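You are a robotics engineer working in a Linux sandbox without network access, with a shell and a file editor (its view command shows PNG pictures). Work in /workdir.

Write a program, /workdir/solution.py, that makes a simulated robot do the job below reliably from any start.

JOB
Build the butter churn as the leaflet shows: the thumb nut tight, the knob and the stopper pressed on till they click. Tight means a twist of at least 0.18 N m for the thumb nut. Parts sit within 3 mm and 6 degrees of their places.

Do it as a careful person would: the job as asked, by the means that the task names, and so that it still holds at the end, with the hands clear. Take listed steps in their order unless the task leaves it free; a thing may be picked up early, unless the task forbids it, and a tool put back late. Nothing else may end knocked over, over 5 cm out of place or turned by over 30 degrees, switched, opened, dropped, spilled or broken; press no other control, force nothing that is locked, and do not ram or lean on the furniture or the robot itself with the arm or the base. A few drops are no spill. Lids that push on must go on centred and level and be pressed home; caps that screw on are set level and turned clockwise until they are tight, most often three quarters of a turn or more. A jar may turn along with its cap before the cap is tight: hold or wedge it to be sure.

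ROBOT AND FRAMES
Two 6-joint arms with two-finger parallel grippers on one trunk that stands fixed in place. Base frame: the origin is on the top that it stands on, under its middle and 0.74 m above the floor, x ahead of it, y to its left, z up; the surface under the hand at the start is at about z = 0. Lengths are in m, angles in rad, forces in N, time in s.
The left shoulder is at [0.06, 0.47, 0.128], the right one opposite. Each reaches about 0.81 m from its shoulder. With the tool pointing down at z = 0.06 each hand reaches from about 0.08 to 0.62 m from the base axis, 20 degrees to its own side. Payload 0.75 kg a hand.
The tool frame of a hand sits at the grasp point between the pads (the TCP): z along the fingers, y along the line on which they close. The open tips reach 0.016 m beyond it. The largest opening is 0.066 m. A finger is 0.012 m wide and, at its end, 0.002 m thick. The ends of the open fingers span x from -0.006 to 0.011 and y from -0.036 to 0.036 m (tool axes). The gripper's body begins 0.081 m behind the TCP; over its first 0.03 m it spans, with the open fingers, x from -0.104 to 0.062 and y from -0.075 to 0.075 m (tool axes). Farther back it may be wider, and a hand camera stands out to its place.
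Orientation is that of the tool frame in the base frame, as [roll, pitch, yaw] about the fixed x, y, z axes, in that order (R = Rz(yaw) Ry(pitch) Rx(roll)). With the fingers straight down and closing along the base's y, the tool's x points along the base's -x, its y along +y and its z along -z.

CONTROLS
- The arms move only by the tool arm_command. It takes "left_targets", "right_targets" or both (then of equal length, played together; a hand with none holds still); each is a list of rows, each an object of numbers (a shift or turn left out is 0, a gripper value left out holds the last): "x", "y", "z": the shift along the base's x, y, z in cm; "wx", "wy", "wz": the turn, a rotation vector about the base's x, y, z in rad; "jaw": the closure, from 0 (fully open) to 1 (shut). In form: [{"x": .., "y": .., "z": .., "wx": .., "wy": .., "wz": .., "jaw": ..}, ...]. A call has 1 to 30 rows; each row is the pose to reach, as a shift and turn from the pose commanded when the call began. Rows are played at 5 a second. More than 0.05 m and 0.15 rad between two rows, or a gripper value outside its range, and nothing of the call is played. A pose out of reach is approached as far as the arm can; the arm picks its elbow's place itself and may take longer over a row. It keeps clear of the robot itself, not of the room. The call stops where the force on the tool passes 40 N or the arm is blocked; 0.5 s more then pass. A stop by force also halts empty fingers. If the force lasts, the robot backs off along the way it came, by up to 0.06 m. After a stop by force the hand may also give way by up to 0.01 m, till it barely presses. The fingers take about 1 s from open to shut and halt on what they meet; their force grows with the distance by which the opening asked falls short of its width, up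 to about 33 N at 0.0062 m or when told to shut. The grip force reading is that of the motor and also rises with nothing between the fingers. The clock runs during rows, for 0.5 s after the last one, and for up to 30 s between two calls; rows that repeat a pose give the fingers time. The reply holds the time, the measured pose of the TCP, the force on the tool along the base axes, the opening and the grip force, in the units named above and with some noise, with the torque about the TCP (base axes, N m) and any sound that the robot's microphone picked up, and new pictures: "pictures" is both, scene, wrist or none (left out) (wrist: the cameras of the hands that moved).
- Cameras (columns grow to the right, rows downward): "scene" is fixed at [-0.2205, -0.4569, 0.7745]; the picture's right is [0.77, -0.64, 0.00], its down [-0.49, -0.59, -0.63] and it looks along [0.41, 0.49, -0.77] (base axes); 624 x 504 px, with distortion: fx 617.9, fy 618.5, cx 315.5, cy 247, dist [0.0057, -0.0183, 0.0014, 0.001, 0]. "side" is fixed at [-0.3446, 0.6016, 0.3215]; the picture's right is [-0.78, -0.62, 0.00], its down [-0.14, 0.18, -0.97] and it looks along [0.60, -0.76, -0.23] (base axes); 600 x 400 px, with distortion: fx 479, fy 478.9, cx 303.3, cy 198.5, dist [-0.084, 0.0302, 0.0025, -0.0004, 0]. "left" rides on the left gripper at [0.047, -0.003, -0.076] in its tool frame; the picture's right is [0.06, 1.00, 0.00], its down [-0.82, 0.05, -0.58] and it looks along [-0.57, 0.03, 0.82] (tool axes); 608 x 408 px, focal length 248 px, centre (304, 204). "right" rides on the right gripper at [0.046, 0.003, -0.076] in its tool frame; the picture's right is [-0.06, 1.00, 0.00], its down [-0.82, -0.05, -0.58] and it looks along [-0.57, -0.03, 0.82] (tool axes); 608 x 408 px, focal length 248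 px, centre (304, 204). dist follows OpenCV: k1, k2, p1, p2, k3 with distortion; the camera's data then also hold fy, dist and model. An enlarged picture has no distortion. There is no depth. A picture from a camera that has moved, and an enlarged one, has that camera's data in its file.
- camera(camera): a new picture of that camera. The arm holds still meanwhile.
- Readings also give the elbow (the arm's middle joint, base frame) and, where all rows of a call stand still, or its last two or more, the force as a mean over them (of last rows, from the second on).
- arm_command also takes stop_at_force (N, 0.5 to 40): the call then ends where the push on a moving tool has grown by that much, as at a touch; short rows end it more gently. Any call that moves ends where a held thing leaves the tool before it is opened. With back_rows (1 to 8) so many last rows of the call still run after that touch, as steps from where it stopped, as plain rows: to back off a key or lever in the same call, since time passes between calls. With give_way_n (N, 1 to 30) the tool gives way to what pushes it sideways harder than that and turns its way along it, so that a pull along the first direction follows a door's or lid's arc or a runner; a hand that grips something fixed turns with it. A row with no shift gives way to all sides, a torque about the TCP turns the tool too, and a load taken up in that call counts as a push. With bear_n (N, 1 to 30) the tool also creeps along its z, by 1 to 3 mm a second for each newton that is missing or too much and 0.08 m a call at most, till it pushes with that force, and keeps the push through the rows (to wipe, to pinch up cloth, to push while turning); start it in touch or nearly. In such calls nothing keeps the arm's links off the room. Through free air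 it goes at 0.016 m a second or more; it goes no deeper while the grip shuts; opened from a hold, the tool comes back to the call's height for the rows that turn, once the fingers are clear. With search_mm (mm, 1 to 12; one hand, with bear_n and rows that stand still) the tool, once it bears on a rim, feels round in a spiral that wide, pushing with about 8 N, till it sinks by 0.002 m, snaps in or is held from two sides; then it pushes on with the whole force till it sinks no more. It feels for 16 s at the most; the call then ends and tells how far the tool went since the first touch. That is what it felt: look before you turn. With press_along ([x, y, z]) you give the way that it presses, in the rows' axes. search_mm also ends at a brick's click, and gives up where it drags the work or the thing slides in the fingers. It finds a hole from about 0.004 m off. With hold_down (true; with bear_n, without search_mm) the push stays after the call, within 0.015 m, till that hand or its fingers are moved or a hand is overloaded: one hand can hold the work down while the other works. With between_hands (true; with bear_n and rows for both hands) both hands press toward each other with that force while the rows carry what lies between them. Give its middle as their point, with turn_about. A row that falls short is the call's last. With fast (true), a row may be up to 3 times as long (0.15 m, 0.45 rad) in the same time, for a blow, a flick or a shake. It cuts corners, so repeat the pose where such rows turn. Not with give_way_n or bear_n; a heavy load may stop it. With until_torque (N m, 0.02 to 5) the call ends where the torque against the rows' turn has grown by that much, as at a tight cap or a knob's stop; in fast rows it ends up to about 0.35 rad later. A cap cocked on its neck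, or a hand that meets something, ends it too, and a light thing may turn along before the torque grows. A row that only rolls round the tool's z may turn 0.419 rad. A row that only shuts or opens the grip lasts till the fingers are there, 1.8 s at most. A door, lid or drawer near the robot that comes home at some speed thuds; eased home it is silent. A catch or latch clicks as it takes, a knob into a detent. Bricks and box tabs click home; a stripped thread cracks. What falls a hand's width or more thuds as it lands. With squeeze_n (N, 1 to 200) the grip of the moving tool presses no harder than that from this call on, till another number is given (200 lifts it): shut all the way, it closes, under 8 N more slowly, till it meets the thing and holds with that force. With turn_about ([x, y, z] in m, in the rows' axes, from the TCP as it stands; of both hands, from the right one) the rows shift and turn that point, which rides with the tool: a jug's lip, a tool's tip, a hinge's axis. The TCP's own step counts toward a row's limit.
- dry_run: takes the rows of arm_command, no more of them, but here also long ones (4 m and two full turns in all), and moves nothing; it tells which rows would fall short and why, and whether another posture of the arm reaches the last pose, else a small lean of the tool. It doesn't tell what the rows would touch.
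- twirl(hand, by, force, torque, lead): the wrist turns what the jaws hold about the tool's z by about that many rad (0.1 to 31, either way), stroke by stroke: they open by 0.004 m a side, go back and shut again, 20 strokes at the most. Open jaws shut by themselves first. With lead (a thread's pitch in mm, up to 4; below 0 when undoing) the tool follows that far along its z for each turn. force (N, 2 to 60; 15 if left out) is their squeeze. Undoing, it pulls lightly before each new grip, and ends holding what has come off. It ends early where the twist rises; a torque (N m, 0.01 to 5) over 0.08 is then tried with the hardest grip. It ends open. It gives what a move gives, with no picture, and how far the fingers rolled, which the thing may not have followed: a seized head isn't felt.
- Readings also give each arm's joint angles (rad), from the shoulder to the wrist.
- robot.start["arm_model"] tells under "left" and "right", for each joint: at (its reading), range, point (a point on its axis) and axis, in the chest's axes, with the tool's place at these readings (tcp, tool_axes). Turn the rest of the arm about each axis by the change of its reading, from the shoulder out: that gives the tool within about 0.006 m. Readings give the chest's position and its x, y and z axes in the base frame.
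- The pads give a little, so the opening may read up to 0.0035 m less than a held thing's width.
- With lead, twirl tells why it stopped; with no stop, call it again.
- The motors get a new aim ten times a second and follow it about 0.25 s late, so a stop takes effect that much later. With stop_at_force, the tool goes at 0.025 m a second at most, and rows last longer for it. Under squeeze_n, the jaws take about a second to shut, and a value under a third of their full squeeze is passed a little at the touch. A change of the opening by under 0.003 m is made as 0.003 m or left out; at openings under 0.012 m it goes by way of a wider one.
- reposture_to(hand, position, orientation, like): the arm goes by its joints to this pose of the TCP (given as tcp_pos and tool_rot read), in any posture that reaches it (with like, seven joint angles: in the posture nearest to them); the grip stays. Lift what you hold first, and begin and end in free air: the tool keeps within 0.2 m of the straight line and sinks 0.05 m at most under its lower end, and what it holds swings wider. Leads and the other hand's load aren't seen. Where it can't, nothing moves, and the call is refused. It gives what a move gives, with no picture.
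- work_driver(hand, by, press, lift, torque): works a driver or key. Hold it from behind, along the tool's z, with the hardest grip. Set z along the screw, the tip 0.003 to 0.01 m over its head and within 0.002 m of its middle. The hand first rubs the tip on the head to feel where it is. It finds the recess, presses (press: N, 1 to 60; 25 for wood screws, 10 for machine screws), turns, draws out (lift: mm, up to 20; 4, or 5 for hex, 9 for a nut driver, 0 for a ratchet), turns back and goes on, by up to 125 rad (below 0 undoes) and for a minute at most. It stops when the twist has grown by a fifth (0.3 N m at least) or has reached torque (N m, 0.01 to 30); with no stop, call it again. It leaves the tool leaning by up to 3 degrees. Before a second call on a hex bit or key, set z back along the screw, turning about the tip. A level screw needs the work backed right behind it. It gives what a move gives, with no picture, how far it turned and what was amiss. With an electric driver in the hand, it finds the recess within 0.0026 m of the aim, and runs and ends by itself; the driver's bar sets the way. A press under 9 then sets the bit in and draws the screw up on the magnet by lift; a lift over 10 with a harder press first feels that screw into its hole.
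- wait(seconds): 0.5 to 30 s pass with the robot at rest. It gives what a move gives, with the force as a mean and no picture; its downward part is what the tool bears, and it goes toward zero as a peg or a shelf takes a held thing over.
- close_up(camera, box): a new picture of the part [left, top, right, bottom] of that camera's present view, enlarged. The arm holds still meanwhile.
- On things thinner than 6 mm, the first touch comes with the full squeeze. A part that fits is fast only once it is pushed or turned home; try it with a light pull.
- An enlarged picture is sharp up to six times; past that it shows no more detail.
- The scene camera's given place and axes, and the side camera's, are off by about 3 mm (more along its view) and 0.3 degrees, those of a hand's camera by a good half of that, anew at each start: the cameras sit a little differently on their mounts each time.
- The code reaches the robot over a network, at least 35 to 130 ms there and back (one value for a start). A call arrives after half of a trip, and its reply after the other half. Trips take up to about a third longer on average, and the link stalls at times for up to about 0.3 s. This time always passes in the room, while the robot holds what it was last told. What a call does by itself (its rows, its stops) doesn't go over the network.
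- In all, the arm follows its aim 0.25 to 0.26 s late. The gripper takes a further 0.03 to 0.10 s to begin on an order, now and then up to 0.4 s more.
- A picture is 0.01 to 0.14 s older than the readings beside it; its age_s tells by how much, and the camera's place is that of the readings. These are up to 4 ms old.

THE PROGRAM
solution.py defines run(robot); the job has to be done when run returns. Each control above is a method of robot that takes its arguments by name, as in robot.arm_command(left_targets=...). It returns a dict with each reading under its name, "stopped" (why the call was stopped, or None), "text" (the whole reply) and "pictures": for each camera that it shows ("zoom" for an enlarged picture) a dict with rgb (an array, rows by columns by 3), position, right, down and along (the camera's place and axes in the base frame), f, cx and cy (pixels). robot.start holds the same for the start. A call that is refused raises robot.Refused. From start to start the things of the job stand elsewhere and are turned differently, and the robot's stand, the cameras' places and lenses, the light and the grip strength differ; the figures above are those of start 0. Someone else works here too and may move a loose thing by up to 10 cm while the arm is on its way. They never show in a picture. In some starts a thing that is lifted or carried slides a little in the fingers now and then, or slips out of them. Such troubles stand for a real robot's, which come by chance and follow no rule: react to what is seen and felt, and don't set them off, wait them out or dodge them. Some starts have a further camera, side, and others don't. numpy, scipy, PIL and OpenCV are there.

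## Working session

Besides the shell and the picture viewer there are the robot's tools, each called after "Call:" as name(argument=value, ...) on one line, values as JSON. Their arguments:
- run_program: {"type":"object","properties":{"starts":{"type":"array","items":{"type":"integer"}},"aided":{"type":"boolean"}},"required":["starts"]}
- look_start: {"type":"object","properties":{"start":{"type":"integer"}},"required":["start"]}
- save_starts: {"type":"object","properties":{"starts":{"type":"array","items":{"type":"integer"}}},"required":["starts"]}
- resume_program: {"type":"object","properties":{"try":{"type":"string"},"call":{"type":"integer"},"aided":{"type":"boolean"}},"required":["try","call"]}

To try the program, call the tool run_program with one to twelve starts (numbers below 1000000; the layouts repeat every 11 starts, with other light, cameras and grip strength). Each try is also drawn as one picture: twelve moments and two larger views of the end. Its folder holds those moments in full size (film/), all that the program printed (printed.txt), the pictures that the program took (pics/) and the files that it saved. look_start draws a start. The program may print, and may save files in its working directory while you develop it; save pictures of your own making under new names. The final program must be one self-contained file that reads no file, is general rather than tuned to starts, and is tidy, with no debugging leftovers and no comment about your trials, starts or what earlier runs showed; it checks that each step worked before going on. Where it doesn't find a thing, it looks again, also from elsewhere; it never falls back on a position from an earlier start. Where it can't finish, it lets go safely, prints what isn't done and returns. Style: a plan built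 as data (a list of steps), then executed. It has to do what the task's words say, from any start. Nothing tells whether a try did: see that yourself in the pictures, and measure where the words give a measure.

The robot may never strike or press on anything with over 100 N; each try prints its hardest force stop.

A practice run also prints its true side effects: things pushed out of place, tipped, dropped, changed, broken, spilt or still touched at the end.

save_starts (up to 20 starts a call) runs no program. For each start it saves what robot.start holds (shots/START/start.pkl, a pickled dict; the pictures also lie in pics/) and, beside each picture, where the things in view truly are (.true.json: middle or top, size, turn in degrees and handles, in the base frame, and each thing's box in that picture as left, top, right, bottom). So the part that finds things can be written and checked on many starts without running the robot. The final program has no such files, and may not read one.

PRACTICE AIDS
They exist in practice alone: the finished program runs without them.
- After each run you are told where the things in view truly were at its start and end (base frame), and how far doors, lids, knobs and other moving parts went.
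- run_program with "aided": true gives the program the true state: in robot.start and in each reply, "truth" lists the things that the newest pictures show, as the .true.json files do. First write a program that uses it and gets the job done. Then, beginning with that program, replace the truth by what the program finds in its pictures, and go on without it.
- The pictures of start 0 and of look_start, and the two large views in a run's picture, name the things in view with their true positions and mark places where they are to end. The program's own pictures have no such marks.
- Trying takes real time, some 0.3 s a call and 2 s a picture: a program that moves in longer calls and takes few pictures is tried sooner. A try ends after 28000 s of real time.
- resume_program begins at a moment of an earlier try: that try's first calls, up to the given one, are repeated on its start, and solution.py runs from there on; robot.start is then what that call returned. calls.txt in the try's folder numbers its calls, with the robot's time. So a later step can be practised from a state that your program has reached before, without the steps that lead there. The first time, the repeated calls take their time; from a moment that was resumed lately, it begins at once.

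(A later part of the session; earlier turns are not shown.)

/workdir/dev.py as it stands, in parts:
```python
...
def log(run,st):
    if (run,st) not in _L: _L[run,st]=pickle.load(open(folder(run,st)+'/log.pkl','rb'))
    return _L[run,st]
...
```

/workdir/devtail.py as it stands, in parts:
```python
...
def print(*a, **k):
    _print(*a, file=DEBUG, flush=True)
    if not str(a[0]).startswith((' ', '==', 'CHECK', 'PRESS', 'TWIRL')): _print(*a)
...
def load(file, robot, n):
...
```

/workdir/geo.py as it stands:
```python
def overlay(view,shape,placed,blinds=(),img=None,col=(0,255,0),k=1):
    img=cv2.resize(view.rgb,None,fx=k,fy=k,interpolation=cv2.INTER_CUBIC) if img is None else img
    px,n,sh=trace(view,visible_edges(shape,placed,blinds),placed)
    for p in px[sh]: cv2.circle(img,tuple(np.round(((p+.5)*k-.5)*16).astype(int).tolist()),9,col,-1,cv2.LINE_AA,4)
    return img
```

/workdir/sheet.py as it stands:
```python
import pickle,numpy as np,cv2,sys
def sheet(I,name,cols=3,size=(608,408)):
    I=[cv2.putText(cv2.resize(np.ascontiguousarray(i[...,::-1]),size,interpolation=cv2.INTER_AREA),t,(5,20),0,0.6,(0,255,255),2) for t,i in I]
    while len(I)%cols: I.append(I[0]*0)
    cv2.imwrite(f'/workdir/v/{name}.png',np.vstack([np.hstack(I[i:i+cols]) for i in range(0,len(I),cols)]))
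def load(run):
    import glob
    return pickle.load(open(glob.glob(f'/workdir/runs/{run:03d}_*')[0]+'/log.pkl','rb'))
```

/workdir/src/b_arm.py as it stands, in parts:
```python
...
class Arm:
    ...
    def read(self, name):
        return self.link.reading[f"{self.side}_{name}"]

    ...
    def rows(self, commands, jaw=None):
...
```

```bash
cd /workdir && sed -n 293,306p src/i_build.py; ls runs | tail -12; grep -E "==|TWIRL|STOP|SOUND|PRESS|CHECK" runs/018_start9/debug.txt | cut -c1-260
```

```text
        self.align(lambda: self.carry(height), lambda: self.thing.local[:3, 3], self.watch_both, tolerance, above)

    def pass_gate(self, gate):
        """Sets the part in line, pushes it gently into the fit, and rubs it round on the rim if it doesn't go in."""
        hand, height, self.gate = self.hand, gate.height * MM, gate
        for rub in (0.018, 0.024, 0.03, 0.036):
            self.line_up(height, gate.tolerance * MM, 4 * MM)
            hand.dip(self.height() - height + 8 * MM, learn=False)
            if self.height() > height - 4 * MM:
                hand.shake(hand.command + 0.006 * np.eye(6)[1], rub, 60 * DEG, 0.96, 18)
            self.watch_both()
            if self.height() < height - 3.5 * MM:
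                return
        raise Setback(f"the {self.thing.name} doesn't go in")
013_start9
014_start9
015_start3
015_start9
016_start0
016_start1
016_start3
016_start5
016_start7
016_start9
017_start9
018_start9
== nut #469 t 575.4 offsets [ 0.  -0.2  0.2  3.8 -3.6 -0.6]
TWIRL run yaw -90 tq 0.03 h 166.6 grip 0.0294 9.9 L [0.2034, 0.0053, 0.1499] [('nut', [0.197, -0.054, 0.177], 64.0, 1), ('crank', [0.187, -0.03, 0.159], 113.0, 5), ('lid', [0.199, -0.053, 0.123], 19.0, 1)]
TWIRL run yaw -89 tq -0.03 h 166.8 grip 0.0288 10.1 L [0.2036, 0.0046, 0.1489] [('nut', [0.199, -0.055, 0.177], -107.0, 1), ('crank', [0.197, -0.029, 0.161], 94.0, 0), ('lid', [0.199, -0.053, 0.123], 20.0, 1)]
TWIRL run yaw -90 tq -0.1 h 166.4 grip 0.0288 9.9 L [0.2037, 0.0044, 0.1485] [('nut', [0.197, -0.055, 0.173], 77.0, 1), ('crank', [0.196, -0.028, 0.158], 92.0, 1), ('lid', [0.198, -0.053, 0.122], 19.0, 0)]
TWIRL run yaw -90 tq -0.03 h 166.0 grip 0.0288 9.6 L [0.2039, 0.0044, 0.1479] [('nut', [0.196, -0.056, 0.173], -100.0, 2), ('crank', [0.196, -0.03, 0.159], 91.0, 2), ('lid', [0.197, -0.053, 0.123], 20.0, 1)]
TWIRL run yaw -90 tq -0.07 h 165.4 grip 0.0296 9.5 L [0.2039, 0.0044, 0.1476] [('nut', [0.197, -0.055, 0.171], 85.0, 1), ('crank', [0.196, -0.029, 0.158], 92.0, 1), ('lid', [0.197, -0.053, 0.122], 20.0, 0)]
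TWIRL run yaw -90 tq -0.04 h 165.0 grip 0.0296 9.4 L [0.2039, 0.0045, 0.1478] [('nut', [0.195, -0.055, 0.175], -92.0, 1), ('crank', [0.195, -0.029, 0.162], 91.0, 1), ('lid', [0.197, -0.053, 0.124], 21.0, 1)]
TWIRL run yaw -90 tq -0.09 h 164.4 grip 0.0294 9.7 L [0.2039, 0.0045, 0.1478] [('nut', [0.197, -0.056, 0.172], 94.0, 1), ('crank', [0.196, -0.029, 0.159], 92.0, 1), ('lid', [0.198, -0.053, 0.122], 21.0, 0)]
TWIRL run yaw -90 tq -0.07 h 164.0 grip 0.0288 9.8 L [0.2039, 0.0045, 0.1477] [('nut', [0.197, -0.055, 0.172], -77.0, 1), ('crank', [0.196, -0.029, 0.159], 92.0, 1), ('lid', [0.198, -0.053, 0.122], 21.0, 0)]
TWIRL run yaw -90 tq -0.08 h 163.6 grip 0.0288 10.2 L [0.2039, 0.0045, 0.1477] [('nut', [0.199, -0.055, 0.171], 106.0, 1), ('crank', [0.197, -0.029, 0.159], 94.0, 1), ('lid', [0.198, -0.053, 0.122], 21.0, 0)]
TWIRL run yaw -90 tq -0.06 h 163.1 grip 0.0288 9.7 L [0.2039, 0.0045, 0.1477] [('nut', [0.196, -0.054, 0.171], -72.0, 1), ('crank', [0.196, -0.028, 0.16], 91.0, 1), ('lid', [0.198, -0.053, 0.122], 21.0, 0)]
TWIRL run yaw -90 tq -0.04 h 162.9 grip 0.0288 8.7 L [0.204, 0.0045, 0.1476] [('nut', [0.196, -0.055, 0.17], 110.0, 2), ('crank', [0.196, -0.029, 0.159], 91.0, 1), ('lid', [0.197, -0.053, 0.122], 21.0, 0)]
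TWIRL run yaw -90 tq -0.02 h 162.4 grip 0.0292 9.7 L [0.204, 0.0045, 0.1476] [('nut', [0.196, -0.055, 0.17], -69.0, 1), ('crank', [0.196, -0.029, 0.159], 91.0, 1), ('lid', [0.197, -0.053, 0.122], 21.0, 0)]
TWIRL run yaw -89 tq -0.1 h 161.7 grip 0.0294 9.9 L [0.2046, 0.0046, 0.1475] [('nut', [0.195, -0.054, 0.169], 115.0, 1), ('crank', [0.195, -0.028, 0.159], 90.0, 1), ('lid', [0.197, -0.053, 0.122], 21.0, 0)]
   #659 STOPPED stopped in row 11 (right hand): the torque grew by the amount asked; the commanded pose is now the measured one
TWIRL run yaw 13 tq 0.0 h 161.3 grip 0.0288 9.8 L [0.206, 0.005, 0.1473] [('nut', [0.194, -0.052, 0.167], 59.0, 2), ('crank', [0.195, -0.027, 0.157], 89.0, 2), ('lid', [0.196, -0.052, 0.122], 21.0, 0)]
TWIRL gripped yaw 30 tq 0.01 h 160.9 grip 0.029 33.2 L [0.2063, 0.0051, 0.1474] [('nut', [0.196, -0.052, 0.167], 60.0, 1), ('crank', [0.197, -0.026, 0.157], 89.0, 1), ('lid', [0.196, -0.052, 0.122], 21.0, 0)]
TWIRL tight 0.2 yaw -78 tq -0.37 h 160.9 grip 0.0282 33.3 L [0.212, 0.0053, 0.1487] [('nut', [0.191, -0.051, 0.168], -33.0, 1), ('crank', [0.197, -0.026, 0.158], 78.0, 1), ('lid', [0.193, -0.052, 0.122], 21.0, 0)]
TWIRL gripped yaw 30 tq 0.01 h 160.6 grip 0.0288 33.3 L [0.2079, 0.0049, 0.1478] [('nut', [0.192, -0.053, 0.167], -28.0, 1), ('crank', [0.195, -0.028, 0.157], 83.0, 1), ('lid', [0.193, -0.052, 0.122], 21.0, 0)]
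   #685 STOPPED stopped in row 13 (right hand): the torque grew by the amount asked; the commanded pose is now the measured one
TWIRL tight 0.3 yaw 9 tq 0.06 h 160.6 grip 0.0282 32.8 L [0.211, 0.0057, 0.1483] [('nut', [0.187, -0.052, 0.167], -37.0, 2), ('crank', [0.194, -0.027, 0.157], 75.0, 2), ('lid', [0.19, -0.051, 0.122], 21.0, 0)]
TWIRL gripped yaw 30 tq 0.03 h 160.7 grip 0.029 33.0 L [0.2112, 0.0058, 0.1484] [('nut', [0.189, -0.051, 0.167], -35.0, 1), ('crank', [0.195, -0.026, 0.157], 77.0, 1), ('lid', [0.19, -0.051, 0.122], 21.0, 0)]
   #695 STOPPED stopped in row 16 (right hand): the torque grew by the amount asked; the commanded pose is now the measured one
TWIRL tight 0.3 yaw 2 tq -0.02 h 160.7 grip 0.0284 32.7 L [0.2156, 0.0063, 0.1491] [('nut', [0.187, -0.051, 0.167], -44.0, 2), ('crank', [0.197, -0.027, 0.157], 70.0, 2), ('lid', [0.189, -0.051, 0.122], 22.0, 0)]
TWIRL gripped yaw 30 tq -0.03 h 160.5 grip 0.0284 33.2 L [0.2159, 0.0064, 0.1491] [('nut', [0.19, -0.05, 0.167], -41.0, 1), ('crank', [0.198, -0.026, 0.156], 72.0, 1), ('lid', [0.19, -0.051, 0.122], 22.0, 0)]
TWIRL tight 0.45 yaw -79 tq -0.04 h 160.5 grip 0.024 32.5 L [0.2174, 0.0063, 0.1494] [('nut', [0.189, -0.061, 0.167], -109.0, 2), ('crank', [0.209, -0.045, 0.157], 39.0, 2), ('lid', [0.189, -0.059, 0.123], 20.0, 1)]
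TWIRL gripped yaw 30 tq 0.04 h 160.5 grip 0.0288 33.5 L [0.2159, 0.0062, 0.1494] [('nut', [0.192, -0.054, 0.167], -99.0, 1), ('crank', [0.209, -0.035, 0.156], 49.0, 1), ('lid', [0.191, -0.055, 0.122], 18.0, 0)]
TWIRL tight 0.6 yaw -80 tq -0.04 h 160.5 grip 0.0288 33.2 L [0.2158, 0.0063, 0.1493] [('nut', [0.191, -0.057, 0.168], 151.0, 0), ('crank', [0.203, -0.079, 0.158], -62.0, 0), ('lid', [0.192, -0.056, 0.122], 19.0, 0)]
CHECK nut [-0.9 -0.7  0.9]
== knob #732 t 1044.0 offsets [ 0.  -0.2  0.1  3.7 -3.6 -0.5]
CHECK knob [ 0.4  1.5 -0.6]
PRESS 10 [-0.2  0.5 -1.6] [4.4, 4.9, 18.3] [] [-3.  6.] 5.9
   #779 SOUND snap
PRESS 14 [ 0.4 -0.2 -2.3] [3.9, 3.3, 19.6] ['snap'] [-3.  6.] 5.9
CHECK knob [ 0.9  0.1 -3. ]
```

```bash
cd /workdir && cat mock.py show.py dev.py | head -150; ls runs/018_start9; cat runs/018_start9/printed.txt | tail -30 | cut -c1-400
```

```text
import sys,glob,pickle,json,time,traceback
for f in sorted(glob.glob('src/*.py')): exec(compile(open(f).read(),f,'exec'))
np.set_printoptions(suppress=True,linewidth=200,precision=3)
NAMES={'churn pot':'pot','churn shaft':'shaft','wooden dasher':'dasher','blue spacer':'spacer','churn lid':'lid','white bush':'bush','red crank':'crank','steel washer':'washer','green stopper':'stopper','thumb nut':'nut','black knob':'knob'}
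def true_pose(t):
    n=NAMES[t['name']]; T=pose([*t['centre'][:2],t['foot_top_z'][0]],turn(UP*t['yaw']*DEG))
    if n=='crank': T=T@pose([-0.027,0,0])
    if n in('dasher','shaft'): T=T@pose(rotation=turn(UP*30*DEG))
    return T
class Mock:
    class Refused(Exception): pass
    def __init__(s,st):
        s.start=pickle.load(open(f'shots/{st}/start.pkl','rb')); s.r=dict(s.start); s.W=[]; s.held={}; s.n=0
        for f in glob.glob(f'shots/{st}/pics/*.true.json'):
            d=json.load(open(f))
            for t in (d if isinstance(d,list) else d['things']):
                if t['name'] in NAMES and not any(np.allclose(true_pose(t),w[1],atol=.003) for w in s.W): s.W.append([NAMES[t['name']],true_pose(t)])
        s.ch={k:Chain(s.start,k) for k in('left','right')}; s.q={k:np.array(s.start[k+'_joint angles'])[JOINTS] for k in s.ch}
        s.m={k:inverse(s.ch[k].forward(s.q[k]))@View(s.start['pictures'][k]).given for k in s.ch}
    def reply(s): return dict(s.r,stopped=None,text='',heard='snap',pictures={})
    def arm_command(s,left_targets=None,right_targets=None,**kw):
        s.n+=1
        for k,rows in(('left',left_targets),('right',right_targets)):
            if not rows: continue
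            assert len(rows)<=30; O=s.ch[k].forward(s.q[k]); P=O
            for r in rows:
                T=pose(O[:3,3]+np.array([r['x'],r['y'],r['z']])/100,turn([r['wx'],r['wy'],r['wz']])@O[:3,:3])
                if np.linalg.norm(T[:3,3]-P[:3,3])>.05 or np.linalg.norm(turn_vector(T[:3,:3]@P[:3,:3].T))>.15: raise s.Refused('long row')
                P=T; s.q[k]=s.ch[k].solve(T,s.q[k]); s.r['clock']+=.2
                if k in s.held: s.held[k][0][1]=T@s.held[k][1]
            if 'jaw' in r:
                if r['jaw']==1:
                    w=min(s.W,key=lambda w:np.linalg.norm(apply(w[1],SHAPES[w[0]].face)-T[:3,3]))
                    g=[p.grip for p in PLAN if p.part.endswith(w[0]) and w[0]!='pot']
                    if g and w[1][2,3]<.016 and np.linalg.norm(w[1][:2,3]-T[:2,3])<.02: s.held[k]=(w,inverse(T)@w[1]); s.r[k+'_grip_width']=g[0].width*MM
                    else:
                        s.r[k+'_grip_width']=0.0
                        if w[0]=='pot': s.held[k]=(w,inverse(T)@w[1]); print('drag yaw',round(yaw_of(T)/DEG),end=' ')
                else:
                    s.r[k+'_grip_width']=(1-r['jaw'])*WIDEST
                    if k in s.held:
                        w=s.held.pop(k)[0]; w[1]=w[1] if w[0]=='pot' else TASK.seat(TASK.step.foot*MM)
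            s.r[k+'_tcp_pos']=T[:3,3]; s.r[k+'_tool_rot']=Rotation.from_matrix(T[:3,:3]).as_euler('xyz'); s.r[k+'_joint angles']=np.insert(s.q[k],2,0)
        s.r['clock']+=.5; return s.reply()
    def dry_run(s,**kw): return dict(text='every row is in reach')
    def twirl(s,**kw): s.r['tw']=1; return s.reply()
    def wait(s,**kw): return s.reply()
    def camera(s,camera,box=None):
        if camera=='scene': return {}
        s.pics+=1; C=s.ch[camera].forward(s.q[camera])@s.m[camera]
        if box: assert 0<=box[0]<box[2]<=608 and 0<=box[1]<box[3]<=408,box
        p=dict(s.start['pictures'][camera],position=C[:3,3],right=C[:3,0],down=C[:3,1],along=C[:3,2]); p['rgb']=p['rgb'][::8,::8]
        return dict(pictures={camera:p,'zoom':p},text='')
    close_up=camera; pics=0
def locate(view,shape,guess,span,*a,**k):
    cam=view.frame.pose; out=[Fit(inverse(cam)@T,.8,200,1) for n,T in M.W if SHAPES[n] is shape]
    out=[f for f in out if np.linalg.norm(apply(f.pose,shape.face)-apply(guess,shape.face))<span*1.4+.004]
    return out
HALF_DEADBAND*=1e-3
Arm.learn_band=lambda *a:None
_p=Fitting.perform
def perf(s):
    global TASK; TASK=s; _p(s); print(f'{s.thing.name[:7]} {s.g0/DEG:.0f}/{s.stance[1]/DEG:.0f}/{s.stance[2]/DEG:.0f}>{yaw_of(s.hand.pose)/DEG:.0f}'+(f' h{heading(s.thing.pose)/DEG:.0f}' if s.thing.name in('lid','crank') else ''),end='|')
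Fitting.perform=perf
_t=Fitting.take
def tk(s): _t(s); s.g0=yaw_of(s.hand.pose)
Fitting.take=tk
_print=print
def print(*a,**k):
    if not str(a[0])[:5] in('CHECK','PRESS','TWIRL'): _print(*a,**k)
for st in map(int,sys.argv[1:]):
    M=Mock(st); t0=time.time(); print(st,len(M.W),end=': ')
    run(M); print(f"clock {M.r['clock']:.0f} pics {M.pics} cpu {time.time()-t0:.0f}")
# show.py run start:n[r] ...   (r = raw)
exec(open('/workdir/dev.py').read())
run=int(sys.argv[1]); I=[]
for a in sys.argv[2:]:
    st,ns=a.split(':')
    for n in ns.split(','): I.append(shown(run,int(st),int(n.rstrip('r')),draw=not n.endswith('r')))
sheet(I,'a',2 if len(I)<=6 else 3)
import pickle,glob,time,sys,json,os
for f in sorted(glob.glob('/workdir/src/*.py'))+['/workdir/geo.py']: exec(compile(open(f).read(),f,'exec'))
from sheet import sheet
np.set_printoptions(suppress=True,linewidth=200,precision=3)
I4=np.eye(4)
def folder(run,st): return f'/workdir/runs/{run:03d}_start{st}'
_L={}
def log(run,st):
    if (run,st) not in _L: _L[run,st]=pickle.load(open(folder(run,st)+'/log.pkl','rb'))
    return _L[run,st]
def picture(run,st,n,cam=None):
    files=sorted([f for f in glob.glob(folder(run,st)+'/pics/*.png') if '/000_' not in f],key=lambda f:int(f.split('/')[-1].split('_')[0]))
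    f=files[[e['n'] for e in log(run,st)['log'] if e['name'] in('camera','close_up')].index(n)]
    return dict(json.load(open(f[:-3]+'json')),rgb=cv2.imread(f)[...,::-1].copy())
def view_of(run,st,f):
    v=View(picture(run,st,f['n'])); v.cover([apply(f['mount'],o) for o in Fingers(f['opening']).outlines]); return v
def shape_of(f): return SHAPES[f['name'].split()[-1]]
def blinds_of(f): return [(SHAPES[b[0]],b[1],b[2] if len(b)>2 else None) for b in f['blinds']]
def shown(run,st,n,k=1,draw=True):
    fs={f['name']:f for f in log(run,st)['fits'] if f['n']==n and f['count']}; img=None
    for f,col in zip(fs.values(),((0,255,0),(255,0,255),(0,255,255))):
        if draw: img=overlay(view_of(run,st,f),shape_of(f),f['pose'],blinds_of(f),img,col,k)
    return (f'{st}#{n} '+' '.join(f"{a[:7]} {f['score']:.2f}" for a,f in fs.items()), picture(run,st,n)['rgb'] if img is None else img)
calls.txt
debug.txt
film
film.png
log.pkl
pics
printed.txt
solution.py
state_knob_733.pkl
state_nut_470.pkl
```

```bash
cd /workdir && grep -l "left the tool" runs/*/debug.txt runs/*/printed.txt runs/*/calls.txt 2>/dev/null; python3 - <<'E'
import pickle,glob
for f in sorted(glob.glob('runs/*/log.pkl')):
    try: L=pickle.load(open(f,'rb'))
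    except Exception as e: print(f,'x'); continue
    L=L['log'] if isinstance(L,dict) else L
    for i,e in enumerate(L):
        s=repr({k:v for k,v in (e.get('r',e) if isinstance(e,dict) else {'a':e}).items() if k in('stopped','text','a')})
        if 'left the tool' in s: print(f,i,e.get('step') if isinstance(e,dict) else '',s[:300])
E
sed -n 1,60p tune.py; cat tk.py
```

```text
runs/007_start1/printed.txt
runs/007_start1/log.pkl 43 None {'stopped': 'stopped in row 6 (right hand): the held thing left the tool; the commanded pose is now the measured one', 'text': "clock: 53.5\nleft_tcp_pos: [0.2585, -0.0417, 0.2923]\nleft_tool_rot: [3.113, 1.267, 1.539]\nleft_contact_force: [-0.8, 0.6, -1.0]\nleft_wrist_torque: [-0.06, 0.02, 0.19]\nl
exec(open('/workdir/dev.py').read())
def samples(name,runs,least=0.3,limit=12,keep=lambda f:True):
    out=[]
    for run in runs:
        for d in sorted(glob.glob(f'/workdir/runs/{run:03d}_start*')):
            st=int(d.split('start')[1]); seen={}
            for f in log(run,st)['fits']:
                if f['name'].split()[-1]==name and f['score']>least and f['count']>60 and keep(f): seen[f['n']]=(run,st,f)
            out+=seen.values()
    out=[out[i] for i in np.unique(np.linspace(0,len(out)-1,limit).astype(int))]
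    return [dict(view=view_of(r,s,f),pose=f['pose'],blinds=blinds_of(f),f=f,tag=f'{r}/{s}#{f["n"]}') for r,s,f in out]
DOUBT=[3*MM,3*MM,8*MM,.05,.05,.05]
def score(shape,S,update=False,reach=3):
    fits=[refine(s['view'],shape,s['pose'],DOUBT,reach,s['blinds']) for s in S]
    if update:
        for s,f in zip(S,fits): s['pose']=f.pose; s['score']=f.score
    return np.mean([f.score for f in fits])
def tune(make,p,S,steps=(.6,.3,.15),fixed=()):
    for _ in range(2): best=score(make(**p),S,True,8)
    best=score(make(**p),S); print('start',round(best,3))
    for h in steps:
        for k in p:
            if k in fixed: continue
            for sg in(1,-1):
                moved=False
                while True:
                    q=dict(p); q[k]=round(p[k]+sg*h,2); v=score(make(**q),S)
                    if v>best+.001: best,p,moved=v,q,True; score(make(**p),S,True)
                    else: break
                if moved: break
        print(h,round(best,3),p,flush=True)
    return p
def report(shape,S,draw=6):
    score(shape,S,True); I=[]
    for s in S:
        f=s['f']; W=f['cam']@s['pose']; z=[t['foot_top_z'][0] for t in f['truth']]
        print(s['tag'],'held' if f['held'] else '',f"{f['score']:.2f}>{s['score']:.2f} dist {s['pose'][2,3]/MM:.0f} z {W[2,3]/MM:.1f}",z,f"tilt {np.arccos(min(1,W[2,2]))/DEG:.1f}")
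    for s in [S[i] for i in np.unique(np.linspace(0,len(S)-1,draw).astype(int))]: I.append((s['tag'],overlay(s['view'],shape,s['pose'],s['blinds'],None,(0,255,0),1)))
    sheet(I,'a',2)
exec(open('/workdir/tune.py').read())
def make(r0,r1,z1,R,zR,z2,r4):
    return Shape([(0,0),(r0,0),(r1,z1),(R,zR),(R,z2),(r4,34),(0,34)],(27,R))
S=samples('knob',[16,17,18],.5,7,lambda f:not f['held'] and f['truth'] and f['truth'][0]['centre'][2]<.03)
for s in S:
    W=upright(s['f']['cam']@s['pose'],UP*.027); C=s['f']['cam'][:3,3]; P=apply(W,UP*.027); P2=C+(P-C)*(.030-C[2])/(P[2]-C[2]); s['pose']=inverse(s['f']['cam'])@shifted(W,P2-P)
p=dict(r0=8.6,r1=8.6,z1=7.5,R=11.5,zR=20,z2=28,r4=8.9)
f=[f for f in log(18,9)['fits'] if f['n']==729][0]; v=view_of(18,9,f)
g=inverse(f['cam'])@pose([.149,-.187,.003]); fit=locate(v,make(**p),g,8*MM,4*MM,1*DEG)[0]; print(fit.score,(f['cam']@fit.pose)[:3,3])
S+=[dict(view=v,pose=fit.pose,blinds=[],f=f,tag='obl') for _ in range(3)]
DOUBT=[3*MM,3*MM,.3*MM,.005,.005,.05]
p=tune(make,p,S,(1.5,.6,.2)); DOUBT=[3*MM,3*MM,8*MM,.02,.02,.05]; report(make(**p),S[5:8],2)
```

```bash
cd /workdir && sed -n '/== nut/,/== knob/p' runs/018_start9/debug.txt | cut -c1-130 | sed -n 18,90p; grep -h CHECK runs/016_start*/debug.txt | sort | cut -c1-60
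```

```text
     #495 lid s4 0.75/286 d [-0.9  0.2 -0.5] err [ 4  5 -3] tilt 0/0.3 yaw -6
   align tol 1.5 miss [-0.8  1.2] above 3.4 rot [ 0.  -0.8  0.8]
    dip 3.4 -> 3.8 dq [ -1   2  10   4 -12   0]
    trim [-0.4  1. ] -> [-0.4  0.1] in 2
     #499 held nut s2 0.79/209 d [-0.  0. -0.] err [ 3  5 -1] tilt 1/0.9
     #499 lid s4 0.73/287 d [ 0.1  0.1 -0. ] err [ 4  5 -3] tilt 0/0.3 yaw -6
   align tol 1.5 miss [-0.1  0.4] above -3.3 rot [-0.2 -0.8  1. ]
    dip -3.3 -> -3.6 dq [ 0 -6 -3  1  2  1]
    trim [-0.  0.] -> [-0.  0.] in 0
     #501 held nut s2 0.79/210 d [ 0.  0. -0.] err [ 4  6 -2] tilt 1/1.0
     #501 lid s4 0.72/288 d [ 0.2  0.1 -0.1] err [ 4  5 -3] tilt 0/0.3 yaw -6
   align tol 1.5 miss [0.2 0.3] above 0.2 rot [-0.6 -0.8  0.9]
    dip 3.2 -> 1.4 dq [ 0  6 -4  3 -2  1]
    dip 1.8 -> 1.0 dq [ 0  1  1  0 -3  0]
    trim [ 0.3 -2.2] -> [0.2 0.8] in 3
     #507 held nut s2 0.75/209 d [-0.  -0.   0.1] err [ 4  6 -1] tilt 1/1.1
     #507 lid s4 0.73/287 d [ 0.   0.2 -0. ] err [ 4  5 -3] tilt 0/0.4 yaw -6
   align tol 0.6 miss [0.3 1.1] above 4.3 rot [ 0.1 -1.1  1. ]
    trim [0.3 1.1] -> [-0.1 -0. ] in 2
     #510 held nut s2 0.79/209 d [ 0.   0.  -0.1] err [ 3  6 -1] tilt 1/0.9
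     #510 lid s4 0.74/288 d [-0.2 -0.2  0.1] err [ 4  5 -3] tilt 0/0.3 yaw -6
   align tol 0.6 miss [-0.2  0.1] above 4.2 rot [-0.1 -0.9  0.8]
    dip 12.2 -> 11.2 dq [ 1 22  5 -1 -4  2]
     #512 held nut s2 0.70/206 d [-0.3 -0.   0.5] err [3 5 0] tilt 0/1.2
     #512 held nut s6 0.71/205 d [-0.4 -0.   0.6] err [3 5 0] tilt 0/0.8
     #512 lid s4 0.73/311 d [-0.  -0.3  0.1] err [ 4  5 -3] tilt 0/0.2 yaw -6
   GATE nut/shaft passed by 6.9 in 11 calls
    dip 3.0 -> -0.2 dq [ 0  2 -4 -1  1  1]
     #519 lid s25 0.55/281 d [-9.6 -9.2  3.1] err [-6 -4  1] tilt 0/0.2 yaw -6
     #519 lid s2 0.55/281 d [-0.  0.  0.] err [-6 -4  1] tilt 0/0.2 yaw -6
     #521 lid s25 0.63/300 d [ 0.3 -0.2 -0.7] err [-6 -3 -1] tilt 0/0.1 yaw -6
     #521 lid s2 0.63/300 d [ 0. -0. -0.] err [-6 -3 -1] tilt 0/0.1 yaw -6
     #524 lid s8 0.58/264 d [1.8 0.8 0.1] err [ 5  6 -3] tilt 0/0.2 yaw -6
     #524 nut s3 0.75/261 d [ 0.2 -0.5  2.4] err [ 5  5 -1] tilt 0/0.2
    trim [0.1 0.3] -> [0.1 0.3] in 0
     #526 lid s8 0.63/261 d [-0.1 -0.2  0. ] err [ 5  6 -3] tilt 0/0.2 yaw -6
     #526 nut s3 0.74/264 d [-0.  -0.2  0.3] err [ 5  5 -1] tilt 0/0.4
   align tol 1.2 miss [-1.1 -0. ] above 0.5 rot [-0.3 -1.   0. ]
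TWIRL run yaw -90 tq 0.03 h 166.6 grip 0.0294 9.9 L [0.2034, 0.0053, 0.1499] [('nut', [0.197, -0.054, 0.177], 64.0, 1), ('crank', 
     #532 lid s8 0.66/267 d [ 0.7 -1.9 -0.1] err [ 5  6 -3] tilt 0/0.0 yaw -5
     #532 nut s3 0.77/264 d [-0.4  1.7  0.2] err [ 5  6 -1] tilt 0/0.5
    trim [ 1.3 -0.2] -> [-0.4 -0.2] in 2
     #535 lid s8 0.71/258 d [ 0.1 -0.3  0.1] err [ 5  6 -3] tilt 0/0.1 yaw -5
     #535 nut s3 0.75/264 d [0.  0.  0.1] err [ 5  5 -1] tilt 0/0.4
   align tol 1.2 miss [-1.3 -0.2] above 2.4 rot [-0.8 -0.7  0. ]
    dip 2.4 -> 3.2 dq [ 0 -1 12  0 -5  0]
    trim [-0.8  1.8] -> [-0.3  0.1] in 3
     #540 lid s8 0.71/248 d [0.1 0.1 0.1] err [ 5  6 -3] tilt 0/0.0 yaw -5
     #540 nut s3 0.76/265 d [ 0.   0.  -0.2] err [ 5  5 -1] tilt 0/0.5
   align tol 1.2 miss [-1.1  0.5] above -2.8 rot [-0.9 -0.9  0. ]
    dip -2.8 -> -3.0 dq [ 3 -8  2 -1 -2  3]
    trim [-0.1  0.3] -> [-0.1  0.3] in 0
     #542 lid s8 0.70/254 d [-0.  -0.1  0.3] err [ 5  6 -2] tilt 0/0.0 yaw -5
     #542 nut s3 0.74/265 d [ 0.  -0.1  0.1] err [5 5 0] tilt 0/0.3
   align tol 1.2 miss [-1.3  0.5] above 0.2 rot [-1.3 -0.7  0. ]
TWIRL run yaw -89 tq -0.03 h 166.8 grip 0.0288 10.1 L [0.2036, 0.0046, 0.1489] [('nut', [0.199, -0.055, 0.177], -107.0, 1), ('cran
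     #548 lid s8 0.72/252 d [-0.  -0.  -0.1] err [ 5  6 -2] tilt 0/0.2 yaw -5
     #548 nut s3 0.74/265 d [-0.8 -0.3 -0.3] err [4 5 0] tilt 0/0.5
    dip -3.2 -> -2.9 dq [ 1 -7  1 -2 -2  0]
    trim [-1.2 -0.1] -> [-0.  0.] in 1
     #552 lid s8 0.70/253 d [ 0.5  0.3 -0.3] err [ 6  6 -3] tilt 0/0.2 yaw -5
     #552 nut s3 0.73/264 d [-0.   0.1 -0.1] err [5 5 0] tilt 0/0.3
   align tol 1.2 miss [-0.8  0.3] above 0.4 rot [-0.2 -0.2  0. ]
TWIRL run yaw -90 tq -0.1 h 166.4 grip 0.0288 9.9 L [0.2037, 0.0044, 0.1485] [('nut', [0.197, -0.055, 0.173], 77.0, 1), ('crank', 
     #558 lid s8 0.70/252 d [-0.5 -0.5 -0. ] err [ 5  5 -3] tilt 0/0.2 yaw -5
     #558 nut s3 0.75/261 d [-0.6 -1.1 -0.4] err [ 5  5 -1] tilt 1/0.6
    trim [-1.2 -2. ] -> [ 0.4 -0.5] in 1
     #560 lid s8 0.71/256 d [0.1 0.1 0.2] err [ 5  6 -3] tilt 0/0.2 yaw -5
     #560 nut s3 0.77/262 d [-0.   0.1 -0. ] err [5 5 0] tilt 1/0.5
   align tol 1.2 miss [-0.8  0.1] above -1.3 rot [ 0.2 -0.4 -0. ]
TWIRL run yaw -90 tq -0.03 h 166.0 grip 0.0288 9.6 L [0.2039, 0.0044, 0.1479] [('nut', [0.196, -0.056, 0.173], -100.0, 2), ('crank
     #566 lid s8 0.70/250 d [-1.4  0.1  0.2] err [ 5  6 -2] tilt 0/0.2 yaw -6
     #566 nut s3 0.69/264 d [ 0.2  1.  -0.6] err [ 5  5 -1] tilt 1/0.4
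CHECK bush [ 0.3 -0.2  1.3]
CHECK bush [ 0.3 -0.3  2. ]
CHECK bush [ 0.7 -0.2  1.4]
CHECK bush [-0.5 -0.1  1.5]
CHECK crank [ 0.1 -1.5  3.3]
CHECK crank [ 0.2 -0.8  0.9]
CHECK crank [ 1.1 -0.4  0.4]
CHECK lid [ 1.9 -0.8 -2.1]
CHECK lid [-0.  -0.3  0.9]
CHECK lid [-0.1 -0.8 -1.5]
CHECK lid [-0.5 -0.  -3.4]
CHECK lower dasher [ 0.  -0.1  0.2]
CHECK lower dasher [ 0.1 -0.6 -0. ]
CHECK lower dasher [ 0.3  2.6 -0.1]
CHECK lower dasher [ 0.4  0.1 -0.3]
CHECK lower dasher [-0.5  0.1 -0.7]
CHECK shaft [ 0.2 -0.8  0.1]
CHECK shaft [ 0.5 -0.9 -0.2]
CHECK shaft [ 0.8 -0.2  0.4]
CHECK shaft [-0.3  0.6  0.6]
CHECK shaft [-0.7 -0.   0.5]
CHECK spacer [-0.2  0.1  2. ]
CHECK spacer [-0.4  0.5  1.8]
CHECK spacer [-0.6 -0.2  2. ]
CHECK spacer [-0.6 -0.5  2. ]
CHECK spacer [-0.8  0.3  1.8]
CHECK stopper [ 0.1 -0.2 -0.1]
CHECK stopper [ 0.5 -1.3 -0.3]
CHECK stopper [ 1.1 -1.4 -0.7]
CHECK upper dasher [ 0.1  0.2 -0.3]
CHECK upper dasher [-0.  -0.  -0.6]
CHECK upper dasher [-0.  -0.4 -0.2]
CHECK upper dasher [-0.4 -0.2 -0.4]
CHECK upper dasher [-0.4 -0.4 -0.3]
```

```bash
cd /workdir && python3 - <<'E'
exec(open('dev.py').read())
L=log(18,9)['log']
for e in L:
    if 520<=e['n']<=580 and e['name']=='arm_command':
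        r=e['r']; kw=e['kw']; rows=kw.get('right_targets') or []
        if rows: print(e['n'],len(rows),'jaw',round(rows[-1].get('jaw',-1),2),'wz',round(rows[-1]['wz'],2),np.round(np.array(r['right_tcp_pos'])*1e3,1),r['right_contact_force'],r['clock'])
E
```

```text
523 23 jaw -1 wz 3.12 [209.5 -59.8 174.6] [2.2, 6.1, 2.8] 651.9
525 1 jaw -1 wz -0.0 [211.3 -61.8 181.6] [4.9, 12.5, 2.6] 653.2
527 2 jaw 1.0 wz 0.0 [211.1 -61.4 181.6] [1.9, 5.5, -0.6] 655.3
528 23 jaw -1 wz -3.13 [209.6 -63.7 186.4] [-2.0, -4.5, -7.0] 660.5
530 2 jaw 0.41 wz 0.0 [209.7 -63.4 187.8] [-2.4, -6.6, -5.0] 661.7
531 23 jaw -1 wz -3.13 [209.3 -62.  182.5] [0.2, 1.8, -1.9] 666.9
533 10 jaw -1 wz 0.0 [210.5 -61.8 183.7] [1.1, 2.9, 2.7] 670.0
534 10 jaw -1 wz -0.0 [211.8 -62.3 183.5] [0.6, 2.8, 0.5] 672.5
536 1 jaw -1 wz 0.0 [212.4 -64.2 180.2] [0.2, 1.7, 3.4] 673.8
537 10 jaw -1 wz 0.0 [212.2 -63.1 178.8] [-0.2, -4.7, -3.4] 676.3
538 10 jaw -1 wz 0.0 [210.8 -63.2 178. ] [1.2, 2.0, 0.4] 678.9
539 10 jaw -1 wz 0.0 [211.9 -62.5 178.3] [0.5, 0.7, 0.3] 681.5
541 1 jaw -1 wz 0.0 [211.7 -62.9 181.1] [1.3, 6.9, -1.5] 682.7
543 2 jaw 1.0 wz 0.0 [211.8 -63.  182.3] [2.0, 8.0, 0.1] 685.0
544 23 jaw -1 wz -3.14 [211.1 -64.8 187.7] [-2.2, -6.8, -6.9] 690.2
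546 2 jaw 0.41 wz 0.0 [211.3 -63.8 189. ] [-2.6, -5.4, -3.6] 691.4
547 23 jaw -1 wz 3.13 [212.2 -62.7 183.6] [-1.9, -0.7, -3.6] 696.8
549 1 jaw -1 wz -0.01 [211.9 -62.3 178.3] [-2.5, -10.3, -3.4] 698.1
550 2 jaw -1 wz 0.0 [211.9 -62.6 181.1] [0.9, 3.4, -2.2] 699.0
551 10 jaw -1 wz 0.0 [210.8 -62.8 181.9] [-0.6, -4.7, -2.3] 701.6
553 2 jaw 1.0 wz 0.0 [210.9 -62.6 182. ] [0.5, -1.0, -0.1] 703.9
554 23 jaw -1 wz -3.13 [208.8 -63.1 183.5] [-3.2, -5.1, -0.6] 709.2
556 2 jaw 0.41 wz 0.0 [209.8 -62.7 185. ] [-2.3, -5.2, -1.6] 710.4
557 23 jaw -1 wz 3.13 [210.  -61.2 180. ] [1.0, 1.8, -1.5] 715.6
559 10 jaw -1 wz -0.0 [209.9 -63.2 180.1] [0.5, 3.3, 1.7] 718.6
561 2 jaw 1.0 wz 0.0 [210.1 -63.3 180.1] [-0.4, 4.0, 1.8] 720.7
562 23 jaw -1 wz -3.13 [208.2 -63.8 181.8] [-4.2, -7.1, -0.4] 725.8
564 2 jaw 0.41 wz 0.0 [209.7 -64.1 181.7] [-2.2, -4.2, -3.0] 727.0
565 23 jaw -1 wz -3.13 [209.1 -62.3 177.4] [-1.6, -1.2, -2.7] 732.2
567 2 jaw -1 wz 0.0 [209.6 -63.5 182.2] [3.1, 9.0, 1.1] 733.7
568 10 jaw -1 wz 0.0 [209.3 -62.9 181.3] [-2.4, -7.8, -3.8] 736.2
570 10 jaw -1 wz -0.0 [208.5 -62.2 182.1] [0.1, -0.2, -0.5] 739.2
571 10 jaw -1 wz 0.0 [209.4 -62.  182.2] [1.9, 7.5, 3.4] 741.8
573 10 jaw -1 wz 0.0 [209.3 -62.3 182.1] [-1.0, -1.5, -0.8] 744.9
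575 2 jaw 1.0 wz 0.0 [209.3 -62.4 182.2] [-0.2, -1.1, -0.2] 746.9
576 23 jaw -1 wz -3.13 [209.  -64.2 182.9] [-4.0, -10.9, -1.2] 752.5
578 2 jaw 0.41 wz 0.0 [209.1 -64.  183.2] [-3.0, -8.5, -4.2] 753.5
579 23 jaw -1 wz -3.13 [208.6 -62.3 178.6] [-1.0, -2.6, -2.6] 758.7
```

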